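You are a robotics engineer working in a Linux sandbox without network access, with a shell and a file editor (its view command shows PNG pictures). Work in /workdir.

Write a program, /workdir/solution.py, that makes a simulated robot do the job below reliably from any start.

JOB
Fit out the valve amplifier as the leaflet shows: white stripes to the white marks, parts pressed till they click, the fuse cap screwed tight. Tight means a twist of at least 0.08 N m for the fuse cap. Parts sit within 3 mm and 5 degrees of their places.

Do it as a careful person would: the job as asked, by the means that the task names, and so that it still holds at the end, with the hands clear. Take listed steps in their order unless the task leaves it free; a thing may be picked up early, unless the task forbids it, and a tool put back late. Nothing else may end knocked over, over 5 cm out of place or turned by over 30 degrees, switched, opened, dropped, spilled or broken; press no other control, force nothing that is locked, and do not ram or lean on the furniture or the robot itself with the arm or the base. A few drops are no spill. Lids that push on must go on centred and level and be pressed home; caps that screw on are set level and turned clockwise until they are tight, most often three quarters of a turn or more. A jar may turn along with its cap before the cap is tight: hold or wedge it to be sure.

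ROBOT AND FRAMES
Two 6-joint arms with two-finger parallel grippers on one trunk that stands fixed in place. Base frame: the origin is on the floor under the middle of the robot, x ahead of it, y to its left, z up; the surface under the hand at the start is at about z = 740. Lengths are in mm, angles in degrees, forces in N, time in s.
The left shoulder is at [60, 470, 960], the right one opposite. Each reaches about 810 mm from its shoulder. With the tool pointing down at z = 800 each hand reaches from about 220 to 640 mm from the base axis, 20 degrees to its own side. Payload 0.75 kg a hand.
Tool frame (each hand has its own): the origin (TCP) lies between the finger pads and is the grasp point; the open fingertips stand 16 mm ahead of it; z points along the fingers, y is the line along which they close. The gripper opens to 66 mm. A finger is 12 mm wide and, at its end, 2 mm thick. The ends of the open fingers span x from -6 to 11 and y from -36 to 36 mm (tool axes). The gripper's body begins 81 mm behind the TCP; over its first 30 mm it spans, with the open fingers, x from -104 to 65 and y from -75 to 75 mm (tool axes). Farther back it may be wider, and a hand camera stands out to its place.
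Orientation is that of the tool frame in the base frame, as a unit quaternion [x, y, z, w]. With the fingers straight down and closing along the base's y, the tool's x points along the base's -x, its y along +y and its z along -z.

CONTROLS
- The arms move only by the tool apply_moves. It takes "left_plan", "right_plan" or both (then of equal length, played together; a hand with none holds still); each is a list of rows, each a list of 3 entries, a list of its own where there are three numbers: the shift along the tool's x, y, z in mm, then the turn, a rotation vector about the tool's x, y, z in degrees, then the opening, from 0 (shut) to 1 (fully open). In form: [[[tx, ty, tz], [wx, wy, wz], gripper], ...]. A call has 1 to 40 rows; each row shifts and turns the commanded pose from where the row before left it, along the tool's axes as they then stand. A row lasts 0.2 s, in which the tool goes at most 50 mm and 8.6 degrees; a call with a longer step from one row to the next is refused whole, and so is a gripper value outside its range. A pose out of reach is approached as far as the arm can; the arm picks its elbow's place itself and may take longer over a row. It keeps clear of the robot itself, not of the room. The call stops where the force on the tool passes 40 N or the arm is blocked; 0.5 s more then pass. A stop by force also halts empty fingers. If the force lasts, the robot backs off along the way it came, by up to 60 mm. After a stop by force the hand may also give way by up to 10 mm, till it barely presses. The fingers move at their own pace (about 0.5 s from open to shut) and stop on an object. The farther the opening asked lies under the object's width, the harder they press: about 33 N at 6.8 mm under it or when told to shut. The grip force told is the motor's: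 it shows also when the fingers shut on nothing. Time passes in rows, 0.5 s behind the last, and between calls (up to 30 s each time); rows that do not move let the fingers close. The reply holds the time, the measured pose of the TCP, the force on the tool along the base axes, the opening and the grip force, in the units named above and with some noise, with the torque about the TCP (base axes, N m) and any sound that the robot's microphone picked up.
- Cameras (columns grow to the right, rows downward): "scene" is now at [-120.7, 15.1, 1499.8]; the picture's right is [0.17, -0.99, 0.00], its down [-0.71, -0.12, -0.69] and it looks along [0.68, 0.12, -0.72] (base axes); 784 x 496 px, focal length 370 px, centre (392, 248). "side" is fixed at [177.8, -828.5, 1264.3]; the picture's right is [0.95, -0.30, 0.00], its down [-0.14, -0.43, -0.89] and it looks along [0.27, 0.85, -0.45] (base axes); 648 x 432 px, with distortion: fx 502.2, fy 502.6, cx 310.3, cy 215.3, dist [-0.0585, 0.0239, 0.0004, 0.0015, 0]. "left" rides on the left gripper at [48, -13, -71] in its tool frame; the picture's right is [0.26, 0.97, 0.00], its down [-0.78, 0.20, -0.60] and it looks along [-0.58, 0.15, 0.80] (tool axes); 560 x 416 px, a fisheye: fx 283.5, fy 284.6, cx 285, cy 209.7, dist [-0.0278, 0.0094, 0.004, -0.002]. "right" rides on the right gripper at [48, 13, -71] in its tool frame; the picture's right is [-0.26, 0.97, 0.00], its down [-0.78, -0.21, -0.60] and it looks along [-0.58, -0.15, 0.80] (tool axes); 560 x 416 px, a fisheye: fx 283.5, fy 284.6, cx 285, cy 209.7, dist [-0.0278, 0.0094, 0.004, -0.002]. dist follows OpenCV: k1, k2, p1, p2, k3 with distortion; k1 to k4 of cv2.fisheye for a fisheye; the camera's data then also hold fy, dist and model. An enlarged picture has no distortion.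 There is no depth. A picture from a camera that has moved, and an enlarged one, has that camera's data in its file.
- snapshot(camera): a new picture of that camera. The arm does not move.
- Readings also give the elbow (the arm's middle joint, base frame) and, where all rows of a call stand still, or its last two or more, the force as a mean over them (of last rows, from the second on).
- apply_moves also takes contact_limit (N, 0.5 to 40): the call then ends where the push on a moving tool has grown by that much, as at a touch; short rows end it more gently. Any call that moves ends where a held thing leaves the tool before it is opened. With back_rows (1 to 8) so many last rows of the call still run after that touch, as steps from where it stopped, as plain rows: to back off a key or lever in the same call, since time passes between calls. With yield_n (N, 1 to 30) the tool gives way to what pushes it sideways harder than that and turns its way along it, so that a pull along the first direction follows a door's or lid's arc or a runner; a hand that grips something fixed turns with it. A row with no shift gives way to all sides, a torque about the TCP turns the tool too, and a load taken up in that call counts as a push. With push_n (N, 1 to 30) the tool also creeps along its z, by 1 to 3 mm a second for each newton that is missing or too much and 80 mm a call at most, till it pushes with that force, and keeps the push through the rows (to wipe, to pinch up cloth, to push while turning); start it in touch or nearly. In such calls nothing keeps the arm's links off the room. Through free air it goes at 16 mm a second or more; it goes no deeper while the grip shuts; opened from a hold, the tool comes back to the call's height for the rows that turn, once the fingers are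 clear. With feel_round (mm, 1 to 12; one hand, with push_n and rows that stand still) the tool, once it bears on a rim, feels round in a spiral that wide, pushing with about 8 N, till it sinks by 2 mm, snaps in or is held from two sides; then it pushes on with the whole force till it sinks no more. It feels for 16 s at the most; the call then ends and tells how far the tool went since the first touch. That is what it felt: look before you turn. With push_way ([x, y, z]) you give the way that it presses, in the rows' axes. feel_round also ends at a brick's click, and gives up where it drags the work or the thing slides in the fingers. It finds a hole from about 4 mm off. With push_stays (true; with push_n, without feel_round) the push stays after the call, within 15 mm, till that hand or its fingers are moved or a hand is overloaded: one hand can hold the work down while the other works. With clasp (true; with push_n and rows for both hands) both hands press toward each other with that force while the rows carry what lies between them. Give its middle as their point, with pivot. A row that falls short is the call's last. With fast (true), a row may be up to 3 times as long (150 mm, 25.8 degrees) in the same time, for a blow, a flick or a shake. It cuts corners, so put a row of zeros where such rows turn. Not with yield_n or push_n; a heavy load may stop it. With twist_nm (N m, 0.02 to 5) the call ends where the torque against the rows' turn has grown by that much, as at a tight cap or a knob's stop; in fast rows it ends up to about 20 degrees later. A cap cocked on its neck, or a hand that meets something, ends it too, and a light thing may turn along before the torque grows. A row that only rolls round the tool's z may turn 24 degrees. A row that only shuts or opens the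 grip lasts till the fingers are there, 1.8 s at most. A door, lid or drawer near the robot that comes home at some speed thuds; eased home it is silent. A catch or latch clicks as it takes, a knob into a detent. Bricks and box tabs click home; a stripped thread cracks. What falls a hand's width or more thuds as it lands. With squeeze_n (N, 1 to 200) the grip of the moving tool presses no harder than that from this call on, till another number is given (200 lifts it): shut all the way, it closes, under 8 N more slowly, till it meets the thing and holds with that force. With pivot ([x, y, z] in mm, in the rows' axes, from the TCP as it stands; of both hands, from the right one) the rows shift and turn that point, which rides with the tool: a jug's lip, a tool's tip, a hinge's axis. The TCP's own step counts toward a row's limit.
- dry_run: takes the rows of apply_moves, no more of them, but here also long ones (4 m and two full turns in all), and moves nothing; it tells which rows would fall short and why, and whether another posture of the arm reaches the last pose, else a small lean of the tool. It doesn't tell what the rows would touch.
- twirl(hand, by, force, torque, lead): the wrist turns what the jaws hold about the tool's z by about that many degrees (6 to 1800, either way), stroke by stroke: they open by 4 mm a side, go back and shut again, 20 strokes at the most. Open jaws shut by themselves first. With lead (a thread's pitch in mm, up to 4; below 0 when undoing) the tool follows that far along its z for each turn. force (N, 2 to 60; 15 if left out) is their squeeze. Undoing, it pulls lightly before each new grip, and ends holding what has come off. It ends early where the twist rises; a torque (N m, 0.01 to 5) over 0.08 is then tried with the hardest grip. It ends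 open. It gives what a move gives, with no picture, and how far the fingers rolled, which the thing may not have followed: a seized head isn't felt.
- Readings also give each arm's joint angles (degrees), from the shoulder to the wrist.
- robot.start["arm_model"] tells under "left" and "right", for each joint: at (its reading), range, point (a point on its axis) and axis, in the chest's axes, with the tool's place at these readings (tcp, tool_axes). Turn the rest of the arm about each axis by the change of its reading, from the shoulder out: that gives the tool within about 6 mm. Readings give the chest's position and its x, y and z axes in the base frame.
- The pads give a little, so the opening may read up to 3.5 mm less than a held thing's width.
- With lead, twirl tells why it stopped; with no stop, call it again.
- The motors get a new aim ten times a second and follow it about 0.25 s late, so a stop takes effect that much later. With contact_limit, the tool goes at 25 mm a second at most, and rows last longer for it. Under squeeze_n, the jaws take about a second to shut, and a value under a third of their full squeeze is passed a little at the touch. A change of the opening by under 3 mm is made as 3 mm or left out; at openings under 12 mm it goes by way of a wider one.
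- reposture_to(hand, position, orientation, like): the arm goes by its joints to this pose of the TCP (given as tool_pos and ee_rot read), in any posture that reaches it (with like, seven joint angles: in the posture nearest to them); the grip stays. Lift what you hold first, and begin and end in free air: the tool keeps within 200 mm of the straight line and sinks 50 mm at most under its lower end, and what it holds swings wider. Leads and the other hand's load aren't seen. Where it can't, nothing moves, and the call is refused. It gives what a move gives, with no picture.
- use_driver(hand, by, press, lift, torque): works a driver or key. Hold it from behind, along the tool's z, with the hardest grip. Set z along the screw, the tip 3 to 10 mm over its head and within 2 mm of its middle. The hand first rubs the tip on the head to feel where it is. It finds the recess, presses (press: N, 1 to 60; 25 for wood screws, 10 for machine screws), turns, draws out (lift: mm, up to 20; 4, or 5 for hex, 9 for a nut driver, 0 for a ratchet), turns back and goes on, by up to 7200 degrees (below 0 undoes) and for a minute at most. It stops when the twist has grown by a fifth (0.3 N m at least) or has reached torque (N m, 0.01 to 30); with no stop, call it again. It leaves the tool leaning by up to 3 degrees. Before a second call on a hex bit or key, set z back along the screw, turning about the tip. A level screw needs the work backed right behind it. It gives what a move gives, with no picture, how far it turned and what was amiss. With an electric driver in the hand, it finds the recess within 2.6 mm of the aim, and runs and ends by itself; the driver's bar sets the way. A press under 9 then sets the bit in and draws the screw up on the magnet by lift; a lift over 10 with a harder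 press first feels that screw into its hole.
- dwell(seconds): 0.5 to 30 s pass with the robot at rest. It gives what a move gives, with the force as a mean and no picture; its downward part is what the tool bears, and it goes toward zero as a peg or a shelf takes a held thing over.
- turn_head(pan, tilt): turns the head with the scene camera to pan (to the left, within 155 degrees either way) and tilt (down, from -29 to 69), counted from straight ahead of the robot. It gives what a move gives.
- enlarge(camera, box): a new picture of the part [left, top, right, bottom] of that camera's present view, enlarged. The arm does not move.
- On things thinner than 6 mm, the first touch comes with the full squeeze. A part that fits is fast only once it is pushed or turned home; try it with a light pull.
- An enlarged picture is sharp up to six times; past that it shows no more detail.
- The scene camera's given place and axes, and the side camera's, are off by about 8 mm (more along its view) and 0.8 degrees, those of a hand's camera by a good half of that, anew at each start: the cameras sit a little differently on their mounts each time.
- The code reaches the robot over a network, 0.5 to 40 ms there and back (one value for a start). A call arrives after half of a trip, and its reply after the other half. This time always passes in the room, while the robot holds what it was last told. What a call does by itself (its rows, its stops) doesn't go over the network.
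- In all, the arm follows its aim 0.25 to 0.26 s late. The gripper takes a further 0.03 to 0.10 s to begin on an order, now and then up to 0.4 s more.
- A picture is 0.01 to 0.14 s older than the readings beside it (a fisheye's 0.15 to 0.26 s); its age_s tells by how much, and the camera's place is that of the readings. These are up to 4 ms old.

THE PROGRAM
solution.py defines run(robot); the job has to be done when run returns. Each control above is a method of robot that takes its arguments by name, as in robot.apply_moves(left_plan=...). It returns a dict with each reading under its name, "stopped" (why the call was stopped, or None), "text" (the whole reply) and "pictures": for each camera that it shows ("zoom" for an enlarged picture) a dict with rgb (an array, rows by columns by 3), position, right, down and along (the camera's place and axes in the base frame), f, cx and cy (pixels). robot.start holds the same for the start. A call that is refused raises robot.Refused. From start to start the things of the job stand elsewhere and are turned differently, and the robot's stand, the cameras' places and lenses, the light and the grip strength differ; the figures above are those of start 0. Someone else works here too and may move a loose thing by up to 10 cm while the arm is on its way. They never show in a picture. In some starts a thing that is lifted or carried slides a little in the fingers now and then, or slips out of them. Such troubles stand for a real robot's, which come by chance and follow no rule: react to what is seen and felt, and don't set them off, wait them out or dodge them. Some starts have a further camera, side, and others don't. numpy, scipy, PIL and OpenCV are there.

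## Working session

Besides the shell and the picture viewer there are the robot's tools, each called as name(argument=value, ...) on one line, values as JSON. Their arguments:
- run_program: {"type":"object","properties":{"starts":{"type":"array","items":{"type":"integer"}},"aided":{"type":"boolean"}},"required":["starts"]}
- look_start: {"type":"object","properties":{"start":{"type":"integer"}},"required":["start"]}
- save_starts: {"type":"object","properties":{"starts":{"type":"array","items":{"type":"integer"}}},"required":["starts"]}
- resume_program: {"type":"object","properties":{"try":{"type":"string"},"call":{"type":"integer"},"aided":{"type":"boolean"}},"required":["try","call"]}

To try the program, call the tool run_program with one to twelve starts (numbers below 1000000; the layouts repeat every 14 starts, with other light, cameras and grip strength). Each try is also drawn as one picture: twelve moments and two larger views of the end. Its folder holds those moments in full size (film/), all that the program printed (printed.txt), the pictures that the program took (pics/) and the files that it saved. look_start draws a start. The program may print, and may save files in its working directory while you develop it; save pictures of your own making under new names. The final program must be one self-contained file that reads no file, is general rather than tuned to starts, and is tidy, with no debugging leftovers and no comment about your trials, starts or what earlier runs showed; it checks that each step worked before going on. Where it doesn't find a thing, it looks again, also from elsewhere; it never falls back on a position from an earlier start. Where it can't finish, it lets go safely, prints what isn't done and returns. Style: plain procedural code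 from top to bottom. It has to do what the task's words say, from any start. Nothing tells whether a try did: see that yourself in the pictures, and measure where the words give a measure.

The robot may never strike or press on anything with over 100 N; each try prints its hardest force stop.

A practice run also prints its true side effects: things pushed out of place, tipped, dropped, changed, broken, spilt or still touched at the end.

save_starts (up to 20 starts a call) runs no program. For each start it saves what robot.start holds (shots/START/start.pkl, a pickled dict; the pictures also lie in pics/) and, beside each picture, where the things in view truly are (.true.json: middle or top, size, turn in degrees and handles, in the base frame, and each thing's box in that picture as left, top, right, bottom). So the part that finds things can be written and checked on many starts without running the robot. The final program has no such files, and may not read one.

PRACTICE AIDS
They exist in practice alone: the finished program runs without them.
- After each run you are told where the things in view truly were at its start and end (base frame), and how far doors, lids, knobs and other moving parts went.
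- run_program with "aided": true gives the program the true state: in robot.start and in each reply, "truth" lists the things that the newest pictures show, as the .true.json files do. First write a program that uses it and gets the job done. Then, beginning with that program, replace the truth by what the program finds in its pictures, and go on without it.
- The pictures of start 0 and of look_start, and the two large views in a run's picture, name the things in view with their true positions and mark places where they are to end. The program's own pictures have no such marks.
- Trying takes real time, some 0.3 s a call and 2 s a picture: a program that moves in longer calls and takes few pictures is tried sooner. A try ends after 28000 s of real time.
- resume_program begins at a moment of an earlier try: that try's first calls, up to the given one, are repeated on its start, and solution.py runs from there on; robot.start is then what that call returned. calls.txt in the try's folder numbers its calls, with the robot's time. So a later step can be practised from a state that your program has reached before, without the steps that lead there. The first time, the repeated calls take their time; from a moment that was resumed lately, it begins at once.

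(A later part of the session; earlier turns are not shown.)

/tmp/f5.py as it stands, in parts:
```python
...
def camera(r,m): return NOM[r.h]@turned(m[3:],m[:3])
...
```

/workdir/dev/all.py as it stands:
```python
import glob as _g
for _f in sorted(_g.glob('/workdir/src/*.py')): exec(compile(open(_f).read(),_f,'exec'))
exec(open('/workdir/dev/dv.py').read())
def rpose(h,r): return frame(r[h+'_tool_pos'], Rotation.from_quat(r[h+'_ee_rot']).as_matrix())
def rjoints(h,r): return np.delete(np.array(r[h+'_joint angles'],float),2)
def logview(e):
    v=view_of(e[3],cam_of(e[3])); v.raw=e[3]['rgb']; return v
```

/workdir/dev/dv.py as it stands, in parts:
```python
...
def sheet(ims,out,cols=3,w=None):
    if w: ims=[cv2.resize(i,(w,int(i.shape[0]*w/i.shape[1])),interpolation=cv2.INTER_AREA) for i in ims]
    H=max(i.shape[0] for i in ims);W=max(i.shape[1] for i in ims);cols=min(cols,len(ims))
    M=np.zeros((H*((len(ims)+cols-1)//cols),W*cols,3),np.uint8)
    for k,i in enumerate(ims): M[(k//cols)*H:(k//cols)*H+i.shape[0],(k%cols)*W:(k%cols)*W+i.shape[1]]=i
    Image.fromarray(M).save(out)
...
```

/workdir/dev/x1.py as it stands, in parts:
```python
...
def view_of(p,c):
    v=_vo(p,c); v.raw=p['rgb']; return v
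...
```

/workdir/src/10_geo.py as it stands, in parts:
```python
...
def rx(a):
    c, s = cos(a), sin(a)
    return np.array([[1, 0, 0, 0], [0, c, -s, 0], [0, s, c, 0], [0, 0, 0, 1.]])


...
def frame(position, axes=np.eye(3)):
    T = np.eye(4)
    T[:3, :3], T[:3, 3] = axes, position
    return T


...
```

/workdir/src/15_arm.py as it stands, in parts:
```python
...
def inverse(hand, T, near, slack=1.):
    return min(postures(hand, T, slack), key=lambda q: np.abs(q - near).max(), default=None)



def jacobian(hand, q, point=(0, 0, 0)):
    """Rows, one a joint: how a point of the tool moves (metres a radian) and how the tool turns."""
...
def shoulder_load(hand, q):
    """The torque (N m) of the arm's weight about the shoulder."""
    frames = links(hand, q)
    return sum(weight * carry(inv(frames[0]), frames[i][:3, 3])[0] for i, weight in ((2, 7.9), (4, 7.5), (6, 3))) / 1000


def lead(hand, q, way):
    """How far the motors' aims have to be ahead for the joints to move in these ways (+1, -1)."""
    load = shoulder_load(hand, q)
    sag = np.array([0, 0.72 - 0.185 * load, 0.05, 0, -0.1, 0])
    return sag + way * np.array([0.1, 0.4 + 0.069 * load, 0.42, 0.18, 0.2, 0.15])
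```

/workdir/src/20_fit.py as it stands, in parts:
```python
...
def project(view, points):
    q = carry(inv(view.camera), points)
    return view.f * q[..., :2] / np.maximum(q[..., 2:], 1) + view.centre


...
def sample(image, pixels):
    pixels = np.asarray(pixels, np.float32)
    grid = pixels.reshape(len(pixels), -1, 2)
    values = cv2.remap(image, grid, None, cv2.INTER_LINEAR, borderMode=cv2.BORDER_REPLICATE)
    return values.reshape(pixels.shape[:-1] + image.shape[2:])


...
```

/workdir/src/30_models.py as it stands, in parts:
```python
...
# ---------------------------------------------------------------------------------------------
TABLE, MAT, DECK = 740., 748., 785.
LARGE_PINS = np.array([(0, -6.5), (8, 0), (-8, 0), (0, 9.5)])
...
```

```bash
cd /workdir; for d in runs/012_*; do tail -3 $d/out.txt; done; cat > /tmp/l3.py <<'E'
exec(open('/tmp/l2.py').read().split('print(len(rows))')[0])
for j in range(6):
    R=[r for r in rows if r[3][j]>0.8]
    e=np.array([r[0][j] for r in R]); w=np.array([r[1][j] for r in R]); G=np.array([r[2][j] for r in R])
    g={0:0*e,1:G@[7.9,7.5,6,0],2:G@[0,4,6,0],3:G@[0,0,5,1],4:G@[0,0,5,1],5:G@[0,0,0,1]}[j]
    A=np.column_stack([g,w,w*np.abs(g),np.ones(len(e))])
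    for A in (A,A[:,:3],A[:,:2]):
        x=least_squares(lambda x:A@x-e,np.zeros(A.shape[1]),loss='soft_l1',f_scale=.1).x
        print(j,len(e),np.round(x,3),'res',np.round(np.std(A@x-e),3),np.round(np.median(np.abs(A@x-e)),3),'g',g.min().round(2),g.max().round(2))
    for s in sorted(set((r[5],r[6]) for r in R)):
        m=np.array([(r[5],r[6])==s for r in R]); print('%.2f/%.2f'%(np.median((A@x-e)[m]),np.median(((A@x-e)*w)[m])),end=' ')
    print()
E
python3 /tmp/l3.py
```

```text
left [ 0.01  0.57 -0.16 -3.72  2.77  0.43 -0.06] [-2.3  -2.29  3.51 -0.06 -0.13 -0.09]
right [ 0.42  0.47 -0.57  1.76 -1.65  2.16  0.05] [ 2.43  1.47  4.64 -0.01 -0.2   0.19]
chassis [618.13  78.01 785.     0.     0.    92.41] head 0.8492258200979027 [ 3.39 -2.63 -0.04 -0.12 -0.82 -0.81]
left [ 0.36  0.58 -0.65 -0.73  0.61  1.82  0.  ] [-1.62 -0.51 -3.44  0.02 -0.09 -0.14]
right [-1.04  0.58 -0.42  2.1   1.86 -3.34 -0.09] [-4.1   1.4  -7.05 -0.85  0.02 -0.11]
chassis [600.75  56.55 785.    -0.    -0.   -95.51] head 0.8966402696388471 [-7.86 -3.89  3.97  0.15 -0.34  0.09]
left [-0.03  0.24 -0.05 -0.22  0.57 -2.06 -0.  ] [ 0.74 -4.28  6.86 -0.12 -0.34  0.2 ]
right [ 1.27  0.52 -0.38 -3.25 -0.14 -1.78 -0.07] [-4.48 -4.21  6.18 -0.49  0.08  0.3 ]
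chassis [ 522.62   44.35  785.     -0.     -0.   -167.83] head 0.8761742100048349 [-8.95 10.01 -0.37 -0.71  0.95  0.09]
left [ 0.69  0.4  -0.04 -3.   -0.93 -1.46 -0.03] [-0.55  2.23 -3.19 -0.35  0.11 -0.28]
right [-1.43  0.35 -0.6   4.5  -0.72 -2.44 -0.03] [ 2.46 -0.03  2.43 -0.53 -0.24  0.38]
chassis [561.77  60.63 785.    -0.    -0.   -90.71] head 0.8766080668306437 [-3.97  3.53 19.02 -0.83 -0.07  1.04]
left [ 0.48  0.54 -0.26 -2.49  2.49  0.5  -0.05] [ 0.34  0.56  5.53  0.36  0.47 -0.28]
right [ 0.55  0.39 -0.11 -1.07  1.49 -0.07  0.02] [-0.53 -1.81 -5.73 -0.11  0.08  0.31]
chassis [568.88  25.85 785.     0.     0.   175.  ] head 0.9057879667805901 [ 7.06  7.42 -6.46 -0.08 -0.41  0.1 ]
left [ 0.72  0.62 -0.41 -2.66  0.84 -1.22 -0.05] [ 8.4  -4.33  4.89 -0.1   0.21 -0.59]
right [-0.21  0.53 -0.39  0.45  0.59  4.26 -0.  ] [ 9.64 -3.76  3.51 -0.22 -0.73  0.78]
chassis [ 533.82   51.6   785.     -0.     -0.   -153.05] head 0.8953092301525247 [ -6.72  10.5  -25.58   0.27   0.14  -0.44]
left [ 0.36  0.55 -0.42 -1.45 -1.35  0.71 -0.05] [-1.28 -1.88  4.22  0.56  0.13 -0.03]
right [ 0.17  0.5  -0.45 -0.45 -1.43 -0.44 -0.05] [-0.6  -0.89 -6.43  0.11 -0.13  0.46]
chassis [556.37  60.89 785.     0.     0.   -89.99] head 0.8732085582993372 [ 5.44 -2.85  9.59  0.5   0.16 -0.38]
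0 223 [ 0.   -0.13  0.    0.  ] res 0.145 0.074 g 0.0 0.0
0 223 [ 0.   -0.13  0.  ] res 0.145 0.073 g 0.0 0.0
0 223 [ 0.   -0.13] res 0.145 0.073 g 0.0 0.0
0.01/0.02 0.03/-0.03 -0.05/0.04 0.00/-0.01 -0.02/-0.02 -0.05/-0.03 0.06/0.03 -0.01/0.01 -0.01/-0.04 -0.07/-0.02 0.04/0.02 -0.00/-0.00 0.04/0.00 -0.02/0.03 
1 222 [ 0.14 -0.17 -0.08  0.05] res 0.147 0.089 g 0.05 9.56
1 222 [ 0.14 -0.17 -0.08] res 0.148 0.09 g 0.05 9.56
1 222 [ 0.14 -0.63] res 0.239 0.151 g 0.05 9.56
-0.04/-0.01 0.05/0.13 0.05/-0.09 0.04/-0.04 -0.04/-0.06 -0.07/-0.12 -0.05/-0.07 0.08/-0.16 0.01/0.13 -0.01/-0.01 -0.08/0.04 -0.12/0.12 0.07/0.14 0.09/-0.10 
2 224 [ 0.1  -0.42  0.03  0.16] res 0.19 0.107 g 1.58 3.43
2 224 [ 0.15 -0.38  0.02] res 0.19 0.112 g 1.58 3.43
2 224 [ 0.15 -0.33] res 0.19 0.113 g 1.58 3.43
0.02/-0.07 0.06/-0.02 -0.09/0.00 0.01/0.01 0.02/-0.06 -0.03/-0.04 0.02/0.09 0.03/-0.06 -0.04/0.03 0.05/0.08 -0.00/-0.01 0.01/-0.02 -0.08/0.04 -0.02/0.01 
3 222 [ 0.82 -0.14 -0.17  0.01] res 0.329 0.136 g -0.39 0.4
3 222 [ 0.81 -0.13 -0.18] res 0.329 0.136 g -0.39 0.4
3 222 [ 0.83 -0.17] res 0.33 0.129 g -0.39 0.4
-0.03/0.05 -0.02/-0.01 -0.01/-0.01 0.01/0.07 0.11/0.00 -0.06/0.09 -0.05/-0.06 -0.03/0.04 -0.04/-0.05 0.22/0.08 -0.00/-0.13 -0.02/-0.02 0.03/-0.00 0.02/-0.07 
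4 221 [ 0.33 -0.16 -0.06  0.  ] res 0.175 0.109 g -0.42 0.35
4 221 [ 0.32 -0.16 -0.06] res 0.175 0.11 g -0.42 0.35
4 221 [ 0.33 -0.17] res 0.175 0.108 g -0.42 0.35
-0.01/-0.07 -0.08/-0.00 -0.04/0.08 0.03/0.04 0.06/-0.00 -0.06/0.02 -0.02/-0.02 0.00/-0.01 -0.00/0.01 -0.06/0.05 0.13/-0.06 0.01/-0.04 0.02/-0.08 -0.01/0.02 
5 223 [ 2.67 -0.14  0.51 -0.01] res 0.349 0.142 g -0.09 0.08
5 223 [ 2.7  -0.14  0.56] res 0.349 0.141 g -0.09 0.08
5 223 [ 2.69 -0.12] res 0.349 0.142 g -0.09 0.08
0.08/-0.10 0.08/0.03 -0.09/0.04 -0.02/0.06 0.06/0.06 -0.02/-0.05 -0.04/0.00 -0.03/0.03 0.13/-0.08 -0.12/0.04 0.10/-0.07 0.09/0.03 0.00/0.04 -0.07/0.04 
```

```bash
cd /workdir; python3 - <<'E'
import re
s=open('src/15_arm.py').read()
i=s.index('def lead(')
s=s[:i]+'''def lead(hand, q, way):
    """How far the motors' aims have to be ahead for the joints to move in these ways (+1, -1)."""
    load = shoulder_load(hand, q)
    sag = jacobian(hand, q, (-17, 0, -100))[:, 2] * [0, 0, 1.25, 5, 2, 16] - [0, 0.14 * load, 0, 0, 0, 0]
    return sag + way * np.array([0.13, 0.17 + 0.08 * load, 0.35, 0.16, 0.17, 0.13])
'''
s=s.replace("default=None)\n\n\n\n","default=None)\n\n\n")
open('src/15_arm.py','w').write(s)
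E
cat > /tmp/l4.py <<'E'
exec(open('dev/all.py').read())
def oldlead(hand,q,way):
    load = shoulder_load(hand, q)
    return np.array([0, 0.72 - 0.185 * load, 0.05, 0, -0.1, 0])+ way * np.array([0.1, 0.4 + 0.069 * load, 0.42, 0.18, 0.2, 0.15])
E=[]
for d in sorted(glob.glob('runs/012_*')):
    for h,b,t,q,way,trim,rest in pickle.load(open(d+'/log.pkl','rb')):
        E.append(q-(t+oldlead(h,t,way))+lead(h,t,way))
E=np.array(E);print(np.median(E,0),np.median(np.abs(E),0))
E
python3 /tmp/l4.py
cat > /tmp/t1.py <<'E'
exec(open('dev/all.py').read())
D=pickle.load(open(sys.argv[1]+'/data.pkl','rb'))
T=[p['rgb'] for p in D['pics'] if p['tag'][0]=='tile']
print([t.shape for t in T],[round(p['f']) for p in D['pics'][:6]])
sheet([T[3],T[4],T[5],T[0],T[1],T[2]],'view/a.png',3,w=620)
P=[p for p in D['pics'] if p['tag'][0]=='part']
sheet([p['rgb'] for p in P],'view/b.png',5,w=330); print([p['tag'][2]['name'] for p in P]); print(P[0]['rgb'].shape)
E
python3 /tmp/t1.py runs/012_start14; cat src/*.py dev/x0.py dev/x1.py > solution.py
```

```text
[ 0.    0.17  0.05  0.01 -0.   -0.01] [0.07 0.18 0.12 0.13 0.11 0.15]
[(496, 784, 3), (496, 784, 3), (496, 784, 3), (496, 784, 3), (496, 784, 3), (496, 784, 3)] [1643, 1781, 1715, 1997, 2118, 2092]
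['large valve', 'large valve', 'brown-based valve', 'small valve', 'small valve', 'valve screen', 'valve screen', 'fuse', 'transformer cover', 'capacitor', 'capacitor', 'grey knob', 'black knob', 'grey knob', 'fuse cap']
(560, 560, 3)
```

View /workdir/view/a.png

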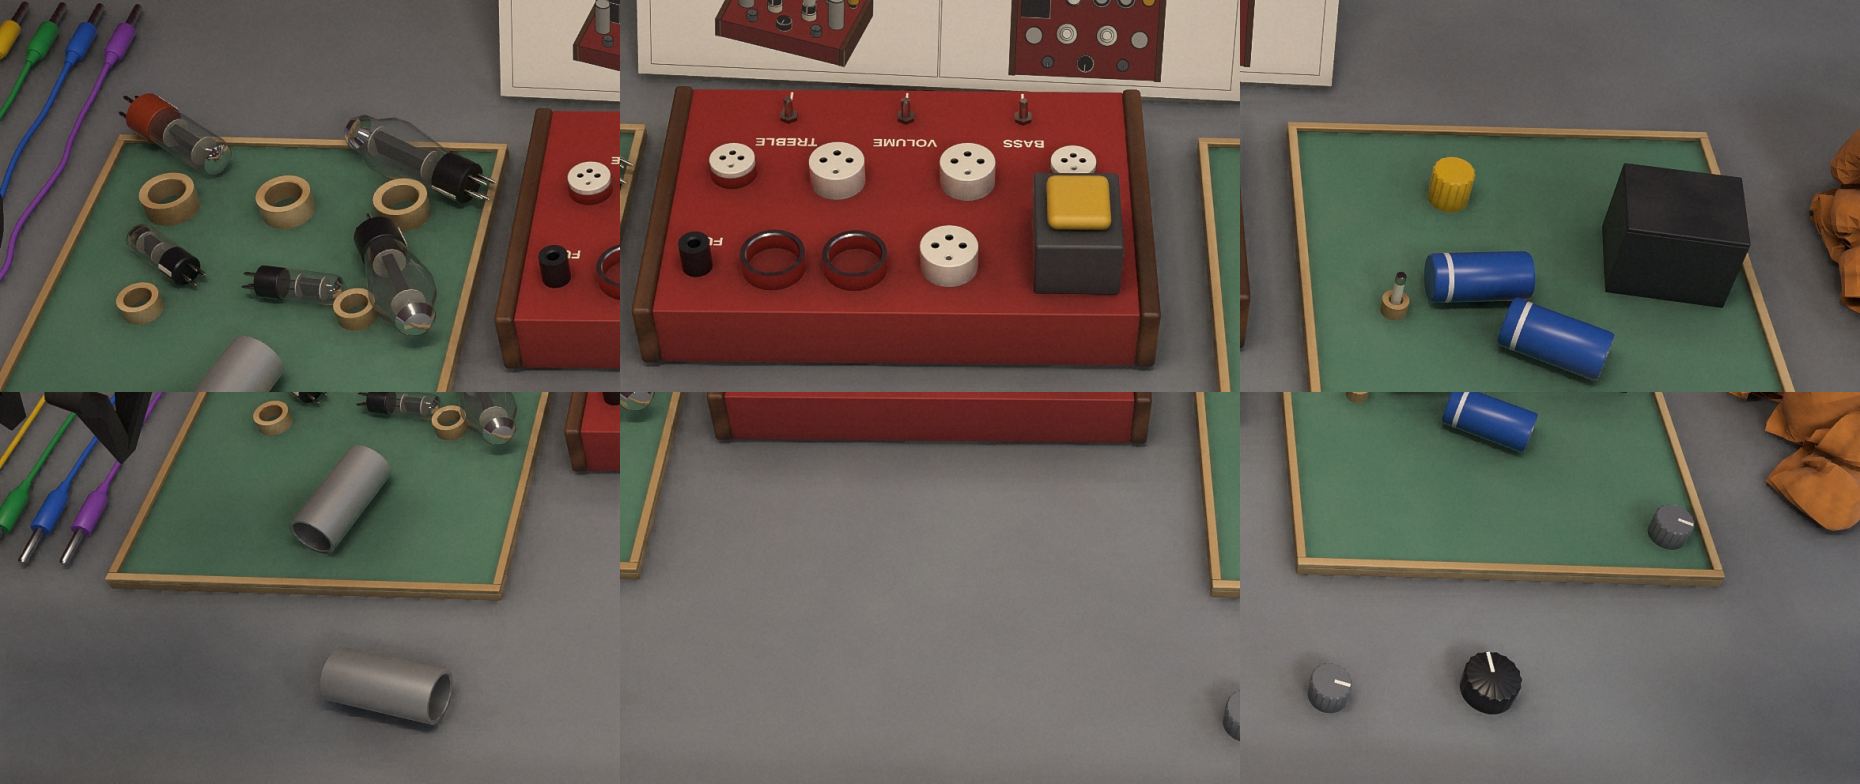

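View /workdir/view/b.png

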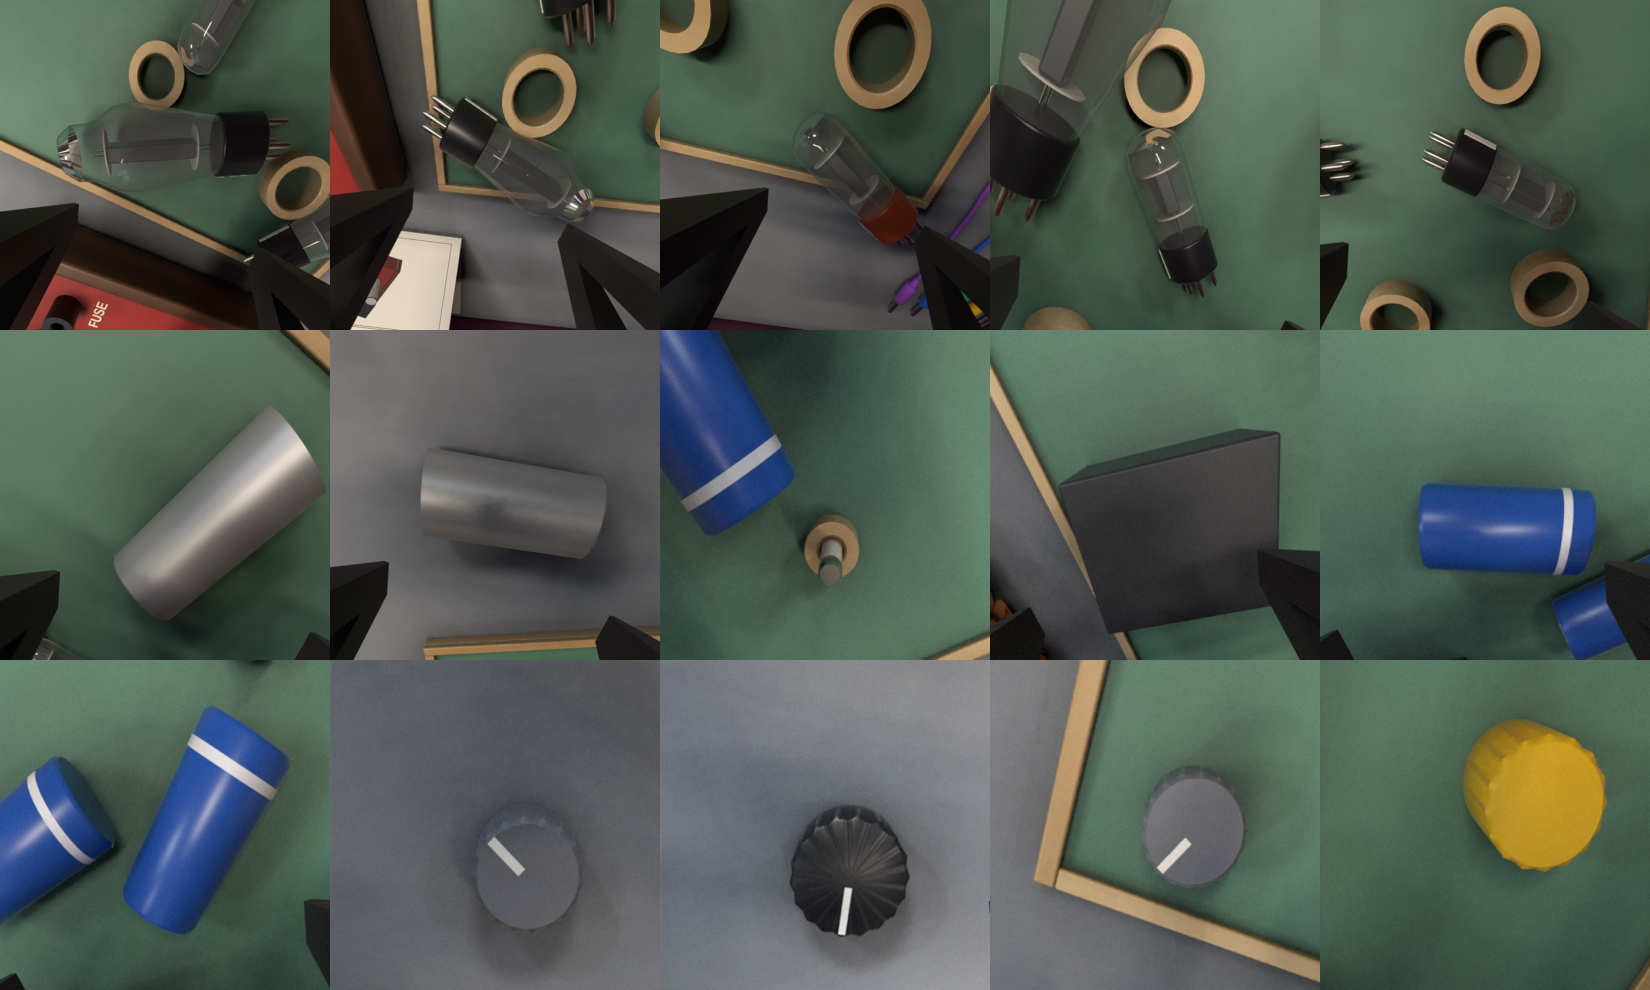

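run_program(starts=[21,22,23,24,25,26,27], aided=true)

```text
start 21: the program ran to its end; ended at 183 s after 95 calls; force stops 0; side effects: none; picture: runs/013_start21/film.png
truly, at the start (base frame, mm): amplifier chassis middle [547.0, 84.0, 789.0], turned 178.0 degrees; fuse middle [531.0, -199.0, 764.0], turned -81.0 degrees; transformer cover middle [641.0, -214.0, 776.0], turned -150.0 degrees; large valve middle [520.0, 263.0, 771.0], turned 140.0 degrees; large valve middle [613.0, 469.0, 767.0], turned 141.0 degrees; brown-based valve middle [713.0, 437.0, 766.0], turned -84.0 degrees; small valve middle [669.0, 331.0, 758.0], turned -144.0 degrees; small valve middle [568.0, 340.0, 758.0], turned 83.0 degrees; valve screen middle [485.0, 374.0, 766.0], turned -17.0 degrees; valve screen middle [319.0, 233.0, 758.0], turned -95.0 degrees; capacitor middle [687.0, -307.0, 763.0], turned 123.0 degrees; capacitor middle [642.0, -367.0, 763.0], turned 98.0 degrees; grey knob middle [392.0, -83.0, 749.0], turned 66.0 degrees; black knob middle [469.0, -307.0, 757.0], turned 124.0 degrees; grey knob middle [462.0, -411.0, 757.0], turned -35.0 degrees; fuse cap middle [549.0, -356.0, 760.0], turned -154.0 degrees
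truly, at the end (base frame, mm): amplifier chassis middle [547.0, 84.0, 789.0], turned 178.0 degrees; fuse middle [531.0, -199.0, 764.0], turned -81.0 degrees; transformer cover middle [641.0, -214.0, 776.0], turned -150.0 degrees; large valve middle [520.0, 263.0, 771.0], turned 140.0 degrees; large valve middle [613.0, 469.0, 767.0], turned 141.0 degrees; brown-based valve middle [713.0, 437.0, 766.0], turned -84.0 degrees; small valve middle [669.0, 331.0, 758.0], turned -144.0 degrees; small valve middle [568.0, 340.0, 758.0], turned 83.0 degrees; valve screen middle [485.0, 374.0, 766.0], turned -17.0 degrees; valve screen middle [319.0, 233.0, 758.0], turned -95.0 degrees; capacitor middle [687.0, -307.0, 763.0], turned 123.0 degrees; capacitor middle [642.0, -367.0, 763.0], turned 98.0 degrees; grey knob middle [392.0, -83.0, 749.0], turned 66.0 degrees; black knob middle [469.0, -307.0, 757.0], turned 124.0 degrees; grey knob middle [462.0, -411.0, 757.0], turned -35.0 degrees; fuse cap middle [549.0, -356.0, 760.0], turned -154.0 degrees

start 22: the program ran to its end; ended at 174 s after 95 calls; force stops 0; side effects: none; picture: runs/013_start22/film.png
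truly, at the start (base frame, mm): amplifier chassis middle [554.0, 2.0, 789.0], turned -92.0 degrees; fuse middle [571.0, -241.0, 764.0], turned -93.0 degrees; transformer cover middle [635.0, -258.0, 776.0], turned 0.0 degrees; large valve middle [685.0, 419.0, 767.0], turned -173.0 degrees; large valve middle [704.0, 244.0, 768.0], turned 89.0 degrees; brown-based valve middle [583.0, 318.0, 763.0], turned -138.0 degrees; small valve middle [523.0, 264.0, 758.0], turned 150.0 degrees; small valve middle [532.0, 308.0, 758.0], turned 120.0 degrees; valve screen middle [354.0, 454.0, 758.0], turned 78.0 degrees; valve screen middle [327.0, 277.0, 758.0], turned -107.0 degrees; capacitor middle [699.0, -253.0, 763.0], turned -65.0 degrees; capacitor middle [530.0, -413.0, 763.0], turned -141.0 degrees; grey knob middle [338.0, -143.0, 749.0], turned 88.0 degrees; black knob middle [463.0, -303.0, 757.0], turned -67.0 degrees; grey knob middle [356.0, -362.0, 749.0], turned 101.0 degrees; fuse cap middle [538.0, -308.0, 760.0], turned -87.0 degrees
truly, at the end (base frame, mm): amplifier chassis middle [554.0, 2.0, 789.0], turned -92.0 degrees; fuse middle [571.0, -241.0, 764.0], turned -93.0 degrees; transformer cover middle [635.0, -258.0, 776.0], turned 0.0 degrees; large valve middle [685.0, 419.0, 767.0], turned -173.0 degrees; large valve middle [704.0, 244.0, 768.0], turned 89.0 degrees; brown-based valve middle [583.0, 318.0, 763.0], turned -138.0 degrees; small valve middle [523.0, 264.0, 758.0], turned 150.0 degrees; small valve middle [532.0, 308.0, 758.0], turned 120.0 degrees; valve screen middle [354.0, 454.0, 758.0], turned 78.0 degrees; valve screen middle [327.0, 277.0, 758.0], turned -107.0 degrees; capacitor middle [699.0, -253.0, 763.0], turned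 -65.0 degrees; capacitor middle [530.0, -413.0, 763.0], turned -141.0 degrees; grey knob middle [338.0, -143.0, 749.0], turned 88.0 degrees; black knob middle [463.0, -303.0, 757.0], turned -67.0 degrees; grey knob middle [356.0, -362.0, 749.0], turned 101.0 degrees; fuse cap middle [538.0, -308.0, 760.0], turned -87.0 degrees

start 23: the program ran to its end; ended at 174 s after 95 calls; force stops 0; side effects: none; picture: runs/013_start23/film.png
truly, at the start (base frame, mm): amplifier chassis middle [549.0, 43.0, 789.0], turned 170.0 degrees; fuse middle [556.0, -175.0, 764.0], turned -87.0 degrees; transformer cover middle [530.0, -337.0, 776.0], turned -34.0 degrees; large valve middle [708.0, 431.0, 773.0], turned 63.0 degrees; large valve middle [574.0, 292.0, 767.0], turned 95.0 degrees; brown-based valve middle [556.0, 357.0, 763.0], turned 75.0 degrees; small valve middle [530.0, 437.0, 758.0], turned -121.0 degrees; small valve middle [599.0, 392.0, 758.0], turned -173.0 degrees; valve screen middle [290.0, 249.0, 758.0], turned 94.0 degrees; valve screen middle [297.0, 428.0, 758.0], turned 105.0 degrees; capacitor middle [660.0, -164.0, 763.0], turned -96.0 degrees; capacitor middle [708.0, -350.0, 763.0], turned -173.0 degrees; grey knob middle [463.0, -144.0, 757.0], turned 161.0 degrees; black knob middle [470.0, -248.0, 757.0], turned 76.0 degrees; grey knob middle [357.0, -284.0, 749.0], turned 59.0 degrees; fuse cap middle [576.0, -215.0, 760.0], turned -150.0 degrees
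truly, at the end (base frame, mm): amplifier chassis middle [549.0, 43.0, 789.0], turned 170.0 degrees; fuse middle [556.0, -175.0, 764.0], turned -87.0 degrees; transformer cover middle [530.0, -337.0, 776.0], turned -34.0 degrees; large valve middle [708.0, 431.0, 773.0], turned 63.0 degrees; large valve middle [574.0, 292.0, 767.0], turned 95.0 degrees; brown-based valve middle [556.0, 357.0, 763.0], turned 75.0 degrees; small valve middle [530.0, 437.0, 758.0], turned -121.0 degrees; small valve middle [599.0, 392.0, 758.0], turned -173.0 degrees; valve screen middle [290.0, 249.0, 758.0], turned 94.0 degrees; valve screen middle [297.0, 428.0, 758.0], turned 105.0 degrees; capacitor middle [660.0, -164.0, 763.0], turned -96.0 degrees; capacitor middle [708.0, -350.0, 763.0], turned -173.0 degrees; grey knob middle [463.0, -144.0, 757.0], turned 161.0 degrees; black knob middle [470.0, -248.0, 757.0], turned 76.0 degrees; grey knob middle [357.0, -284.0, 749.0], turned 59.0 degrees; fuse cap middle [576.0, -215.0, 760.0], turned -150.0 degrees

start 24: the program ran to its end; ended at 184 s after 95 calls; force stops 0; side effects: none; picture: runs/013_start24/film.png
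truly, at the start (base frame, mm): amplifier chassis middle [528.0, 93.0, 789.0], turned -2.0 degrees; fuse middle [560.0, -168.0, 764.0], turned -89.0 degrees; transformer cover middle [599.0, -306.0, 776.0], turned 87.0 degrees; large valve middle [549.0, 415.0, 767.0], turned -104.0 degrees; large valve middle [745.0, 379.0, 764.0], turned -67.0 degrees; brown-based valve middle [585.0, 255.0, 766.0], turned -129.0 degrees; small valve middle [545.0, 369.0, 758.0], turned -54.0 degrees; small valve middle [719.0, 322.0, 762.0], turned -82.0 degrees; valve screen middle [339.0, 278.0, 758.0], turned -63.0 degrees; valve screen middle [354.0, 383.0, 758.0], turned 114.0 degrees; capacitor middle [614.0, -179.0, 763.0], turned -91.0 degrees; capacitor middle [672.0, -343.0, 763.0], turned -168.0 degrees; grey knob middle [507.0, -192.0, 757.0], turned 41.0 degrees; black knob middle [450.0, -304.0, 757.0], turned 36.0 degrees; grey knob middle [345.0, -365.0, 749.0], turned -108.0 degrees; fuse cap middle [641.0, -240.0, 760.0], turned 169.0 degrees
truly, at the end (base frame, mm): amplifier chassis middle [528.0, 93.0, 789.0], turned -2.0 degrees; fuse middle [560.0, -168.0, 764.0], turned -89.0 degrees; transformer cover middle [599.0, -306.0, 776.0], turned 87.0 degrees; large valve middle [549.0, 415.0, 767.0], turned -104.0 degrees; large valve middle [745.0, 379.0, 764.0], turned -67.0 degrees; brown-based valve middle [585.0, 255.0, 766.0], turned -129.0 degrees; small valve middle [545.0, 369.0, 758.0], turned -54.0 degrees; small valve middle [719.0, 322.0, 762.0], turned -82.0 degrees; valve screen middle [339.0, 278.0, 758.0], turned -63.0 degrees; valve screen middle [354.0, 383.0, 758.0], turned 114.0 degrees; capacitor middle [614.0, -179.0, 763.0], turned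 -91.0 degrees; capacitor middle [672.0, -343.0, 763.0], turned -168.0 degrees; grey knob middle [507.0, -192.0, 757.0], turned 41.0 degrees; black knob middle [450.0, -304.0, 757.0], turned 36.0 degrees; grey knob middle [345.0, -365.0, 749.0], turned -108.0 degrees; fuse cap middle [641.0, -240.0, 760.0], turned 169.0 degrees

start 25: the program ran to its end; ended at 180 s after 93 calls; force stops 0; side effects: none; picture: runs/013_start25/film.png
truly, at the start (base frame, mm): amplifier chassis middle [553.0, 47.0, 789.0], turned -88.0 degrees; fuse middle [570.0, -187.0, 764.0], turned -93.0 degrees; transformer cover middle [542.0, -354.0, 776.0], turned -151.0 degrees; large valve middle [585.0, 456.0, 767.0], turned 121.0 degrees; large valve middle [702.0, 277.0, 768.0], turned 33.0 degrees; brown-based valve middle [599.0, 328.0, 763.0], turned 152.0 degrees; small valve middle [553.0, 341.0, 758.0], turned 94.0 degrees; small valve middle [751.0, 375.0, 750.0], turned 47.0 degrees; valve screen middle [366.0, 334.0, 758.0], turned 93.0 degrees; valve screen middle [308.0, 222.0, 758.0], turned 162.0 degrees; capacitor middle [659.0, -264.0, 763.0], turned 122.0 degrees; capacitor middle [674.0, -356.0, 763.0], turned -174.0 degrees; grey knob middle [363.0, -106.0, 749.0], turned -82.0 degrees; black knob middle [465.0, -261.0, 757.0], turned -113.0 degrees; grey knob middle [327.0, -264.0, 749.0], turned 101.0 degrees; fuse cap middle [583.0, -153.0, 760.0], turned -83.0 degrees
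truly, at the end (base frame, mm): amplifier chassis middle [553.0, 47.0, 789.0], turned -88.0 degrees; fuse middle [570.0, -187.0, 764.0], turned -93.0 degrees; transformer cover middle [542.0, -354.0, 776.0], turned -151.0 degrees; large valve middle [585.0, 456.0, 767.0], turned 121.0 degrees; large valve middle [702.0, 277.0, 768.0], turned 33.0 degrees; brown-based valve middle [599.0, 328.0, 763.0], turned 152.0 degrees; small valve middle [553.0, 341.0, 758.0], turned 94.0 degrees; small valve middle [751.0, 375.0, 750.0], turned 47.0 degrees; valve screen middle [366.0, 334.0, 758.0], turned 93.0 degrees; valve screen middle [308.0, 222.0, 758.0], turned 162.0 degrees; capacitor middle [659.0, -264.0, 763.0], turned 122.0 degrees; capacitor middle [674.0, -356.0, 763.0], turned -174.0 degrees; grey knob middle [363.0, -106.0, 749.0], turned -82.0 degrees; black knob middle [465.0, -261.0, 757.0], turned -113.0 degrees; grey knob middle [327.0, -264.0, 749.0], turned 101.0 degrees; fuse cap middle [583.0, -153.0, 760.0], turned -83.0 degrees

start 26: the program ran to its end; ended at 184 s after 95 calls; force stops 0; side effects: none; picture: runs/013_start26/film.png
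truly, at the start (base frame, mm): amplifier chassis middle [545.0, 50.0, 789.0], turned -89.0 degrees; fuse middle [570.0, -176.0, 764.0], turned -90.0 degrees; transformer cover middle [574.0, -362.0, 776.0], turned -87.0 degrees; large valve middle [523.0, 281.0, 768.0], turned -152.0 degrees; large valve middle [707.0, 364.0, 768.0], turned 81.0 degrees; brown-based valve middle [602.0, 344.0, 763.0], turned -166.0 degrees; small valve middle [566.0, 336.0, 758.0], turned -133.0 degrees; small valve middle [643.0, 223.0, 750.0], turned -88.0 degrees; valve screen middle [450.0, 496.0, 765.0], turned -104.0 degrees; valve screen middle [448.0, 445.0, 765.0], turned 48.0 degrees; capacitor middle [623.0, -191.0, 763.0], turned 117.0 degrees; capacitor middle [703.0, -195.0, 763.0], turned 152.0 degrees; grey knob middle [311.0, -122.0, 749.0], turned 67.0 degrees; black knob middle [451.0, -289.0, 757.0], turned -94.0 degrees; grey knob middle [460.0, -371.0, 757.0], turned 129.0 degrees; fuse cap middle [624.0, -300.0, 760.0], turned -14.0 degrees
truly, at the end (base frame, mm): amplifier chassis middle [545.0, 50.0, 789.0], turned -89.0 degrees; fuse middle [570.0, -176.0, 764.0], turned -90.0 degrees; transformer cover middle [574.0, -362.0, 776.0], turned -87.0 degrees; large valve middle [523.0, 281.0, 768.0], turned -152.0 degrees; large valve middle [707.0, 364.0, 768.0], turned 81.0 degrees; brown-based valve middle [602.0, 344.0, 763.0], turned -166.0 degrees; small valve middle [566.0, 336.0, 758.0], turned -133.0 degrees; small valve middle [643.0, 223.0, 750.0], turned -88.0 degrees; valve screen middle [450.0, 496.0, 765.0], turned -104.0 degrees; valve screen middle [448.0, 445.0, 765.0], turned 48.0 degrees; capacitor middle [623.0, -191.0, 763.0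], turned 117.0 degrees; capacitor middle [703.0, -195.0, 763.0], turned 152.0 degrees; grey knob middle [311.0, -122.0, 749.0], turned 67.0 degrees; black knob middle [451.0, -289.0, 757.0], turned -94.0 degrees; grey knob middle [460.0, -371.0, 757.0], turned 129.0 degrees; fuse cap middle [624.0, -300.0, 760.0], turned -14.0 degrees

start 27: the program ran to its end; ended at 180 s after 96 calls; force stops 0; side effects: none; picture: runs/013_start27/film.png
truly, at the start (base frame, mm): amplifier chassis middle [541.0, 63.0, 789.0], turned 169.0 degrees; fuse middle [568.0, -198.0, 764.0], turned -92.0 degrees; transformer cover middle [559.0, -380.0, 776.0], turned -87.0 degrees; large valve middle [534.0, 383.0, 767.0], turned -5.0 degrees; large valve middle [579.0, 512.0, 768.0], turned 64.0 degrees; brown-based valve middle [588.0, 392.0, 762.0], turned -145.0 degrees; small valve middle [686.0, 171.0, 750.0], turned -89.0 degrees; small valve middle [731.0, 294.0, 750.0], turned -178.0 degrees; valve screen middle [460.0, 408.0, 766.0], turned -40.0 degrees; valve screen middle [349.0, 424.0, 758.0], turned -51.0 degrees; capacitor middle [611.0, -176.0, 763.0], turned -46.0 degrees; capacitor middle [598.0, -251.0, 763.0], turned -107.0 degrees; grey knob middle [367.0, -223.0, 749.0], turned -87.0 degrees; black knob middle [459.0, -328.0, 757.0], turned 129.0 degrees; grey knob middle [348.0, -330.0, 749.0], turned 166.0 degrees; fuse cap middle [544.0, -266.0, 760.0], turned 131.0 degrees
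truly, at the end (base frame, mm): amplifier chassis middle [541.0, 63.0, 789.0], turned 169.0 degrees; fuse middle [568.0, -198.0, 764.0], turned -92.0 degrees; transformer cover middle [559.0, -380.0, 776.0], turned -87.0 degrees; large valve middle [534.0, 383.0, 767.0], turned -5.0 degrees; large valve middle [579.0, 512.0, 768.0], turned 64.0 degrees; brown-based valve middle [588.0, 392.0, 762.0], turned -145.0 degrees; small valve middle [686.0, 171.0, 750.0], turned -89.0 degrees; small valve middle [731.0, 294.0, 750.0], turned -178.0 degrees; valve screen middle [460.0, 408.0, 766.0], turned -40.0 degrees; valve screen middle [349.0, 424.0, 758.0], turned -51.0 degrees; capacitor middle [611.0, -176.0, 763.0], turned -46.0 degrees; capacitor middle [598.0, -251.0, 763.0], turned -107.0 degrees; grey knob middle [367.0, -223.0, 749.0], turned -87.0 degrees; black knob middle [459.0, -328.0, 757.0], turned 129.0 degrees; grey knob middle [348.0, -330.0, 749.0], turned 166.0 degrees; fuse cap middle [544.0, -266.0, 760.0], turned 131.0 degrees
```

```bash
cd /workdir; cat > src/50_find.py <<'E'


# ---------------------------------------------------------------------------------------------
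# Finding the parts
# ---------------------------------------------------------------------------------------------
def plan_view(views, low, high, scale=1.3):
    """Pictures taken from one place, joined and redrawn as a camera there sees the table that looks
    straight down; low and high are the corners (x, y) and scale the pixels to a millimetre."""
    eye = views[0].camera[:3, 3]
    size = np.round((np.array(high) - low) * scale).astype(int)
    picture = {"f": scale * (eye[2] - LYING), "cx": (eye[0] - low[0]) * scale, "cy": (high[1] - eye[1]) * scale}
    grid = np.stack(np.meshgrid(low[0] + (np.arange(size[0]) + 0.5) / scale,
                                high[1] - (np.arange(size[1]) + 0.5) / scale, [LYING]), -1)[:, :, 0]
    total, weights = np.zeros(grid.shape, np.float32), np.zeros(grid.shape[:2], np.float32)
    for view in views:
        pixels = project(view, grid)
        weight = np.clip(np.minimum(pixels, view.size - pixels).min(-1) / 20, 1e-4, 1)
        total += sample(view.raw, pixels) * weight[..., None]
        weights += weight
    plan = view_of({**picture, "rgb": total / weights[..., None]}, frame(eye) @ rx(180))
    plan.valid, plan.covers = weights > 0.05, views[0].covers
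    return plan
E
python3 - <<'E'
s=open('/workdir/src/30_models.py').read()
s=s.replace("TABLE, MAT, DECK = 740., 748., 785.","TABLE, MAT, LYING, DECK = 740., 748., 760., 785.")
open('/workdir/src/30_models.py','w').write(s)
s=open('/workdir/dev/dv.py').read()
s+='''
def dataset(s):
    D=pickle.load(open(glob.glob('/workdir/runs/01[23]_start%d/data.pkl'%s)[0],'rb'))
    def mk(p):
        v=view_of(p,p['camera']); v.raw=p['rgb']; v.covers=p['covers']; v.tag=p['tag']; v.tools=p['tools']; return v
    D['tiles']=[mk(p) for p in D['pics'] if p['tag'][0]=='tile']
    D['near']=[mk(p) for p in D['pics'] if p['tag'][0]=='part']
    ch=[t for t in D['truth'] if 'chassis' in t['name']][0]
    D['ch']=ch
    return D
'''
open('/workdir/dev/dv.py','w').write(s)
E
cat > /tmp/t2.py <<'E'
exec(open('dev/all.py').read())
ims=[]
for s in range(14,28):
    D=dataset(s); t=time.time()
    p=plan_view(D['tiles'],(240,-450),(820,560))
    ims.append(np.rot90(p.rgb.astype(np.uint8)))
print(time.time()-t,D['ch'])
sheet(ims[:8],'view/a.png',2,w=900)
sheet(ims[8:],'view/b.png',2,w=900)
E
python3 /tmp/t2.py
```

```text
0.5949671268463135 {'name': 'amplifier chassis', 'centre': [541.0, 63.0, 789.0], 'size': [304.0, 200.0, 98.0], 'yaw': 169.0, 'tilt': 0, 'foot_top_z': [740.0, 838.0]}
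```

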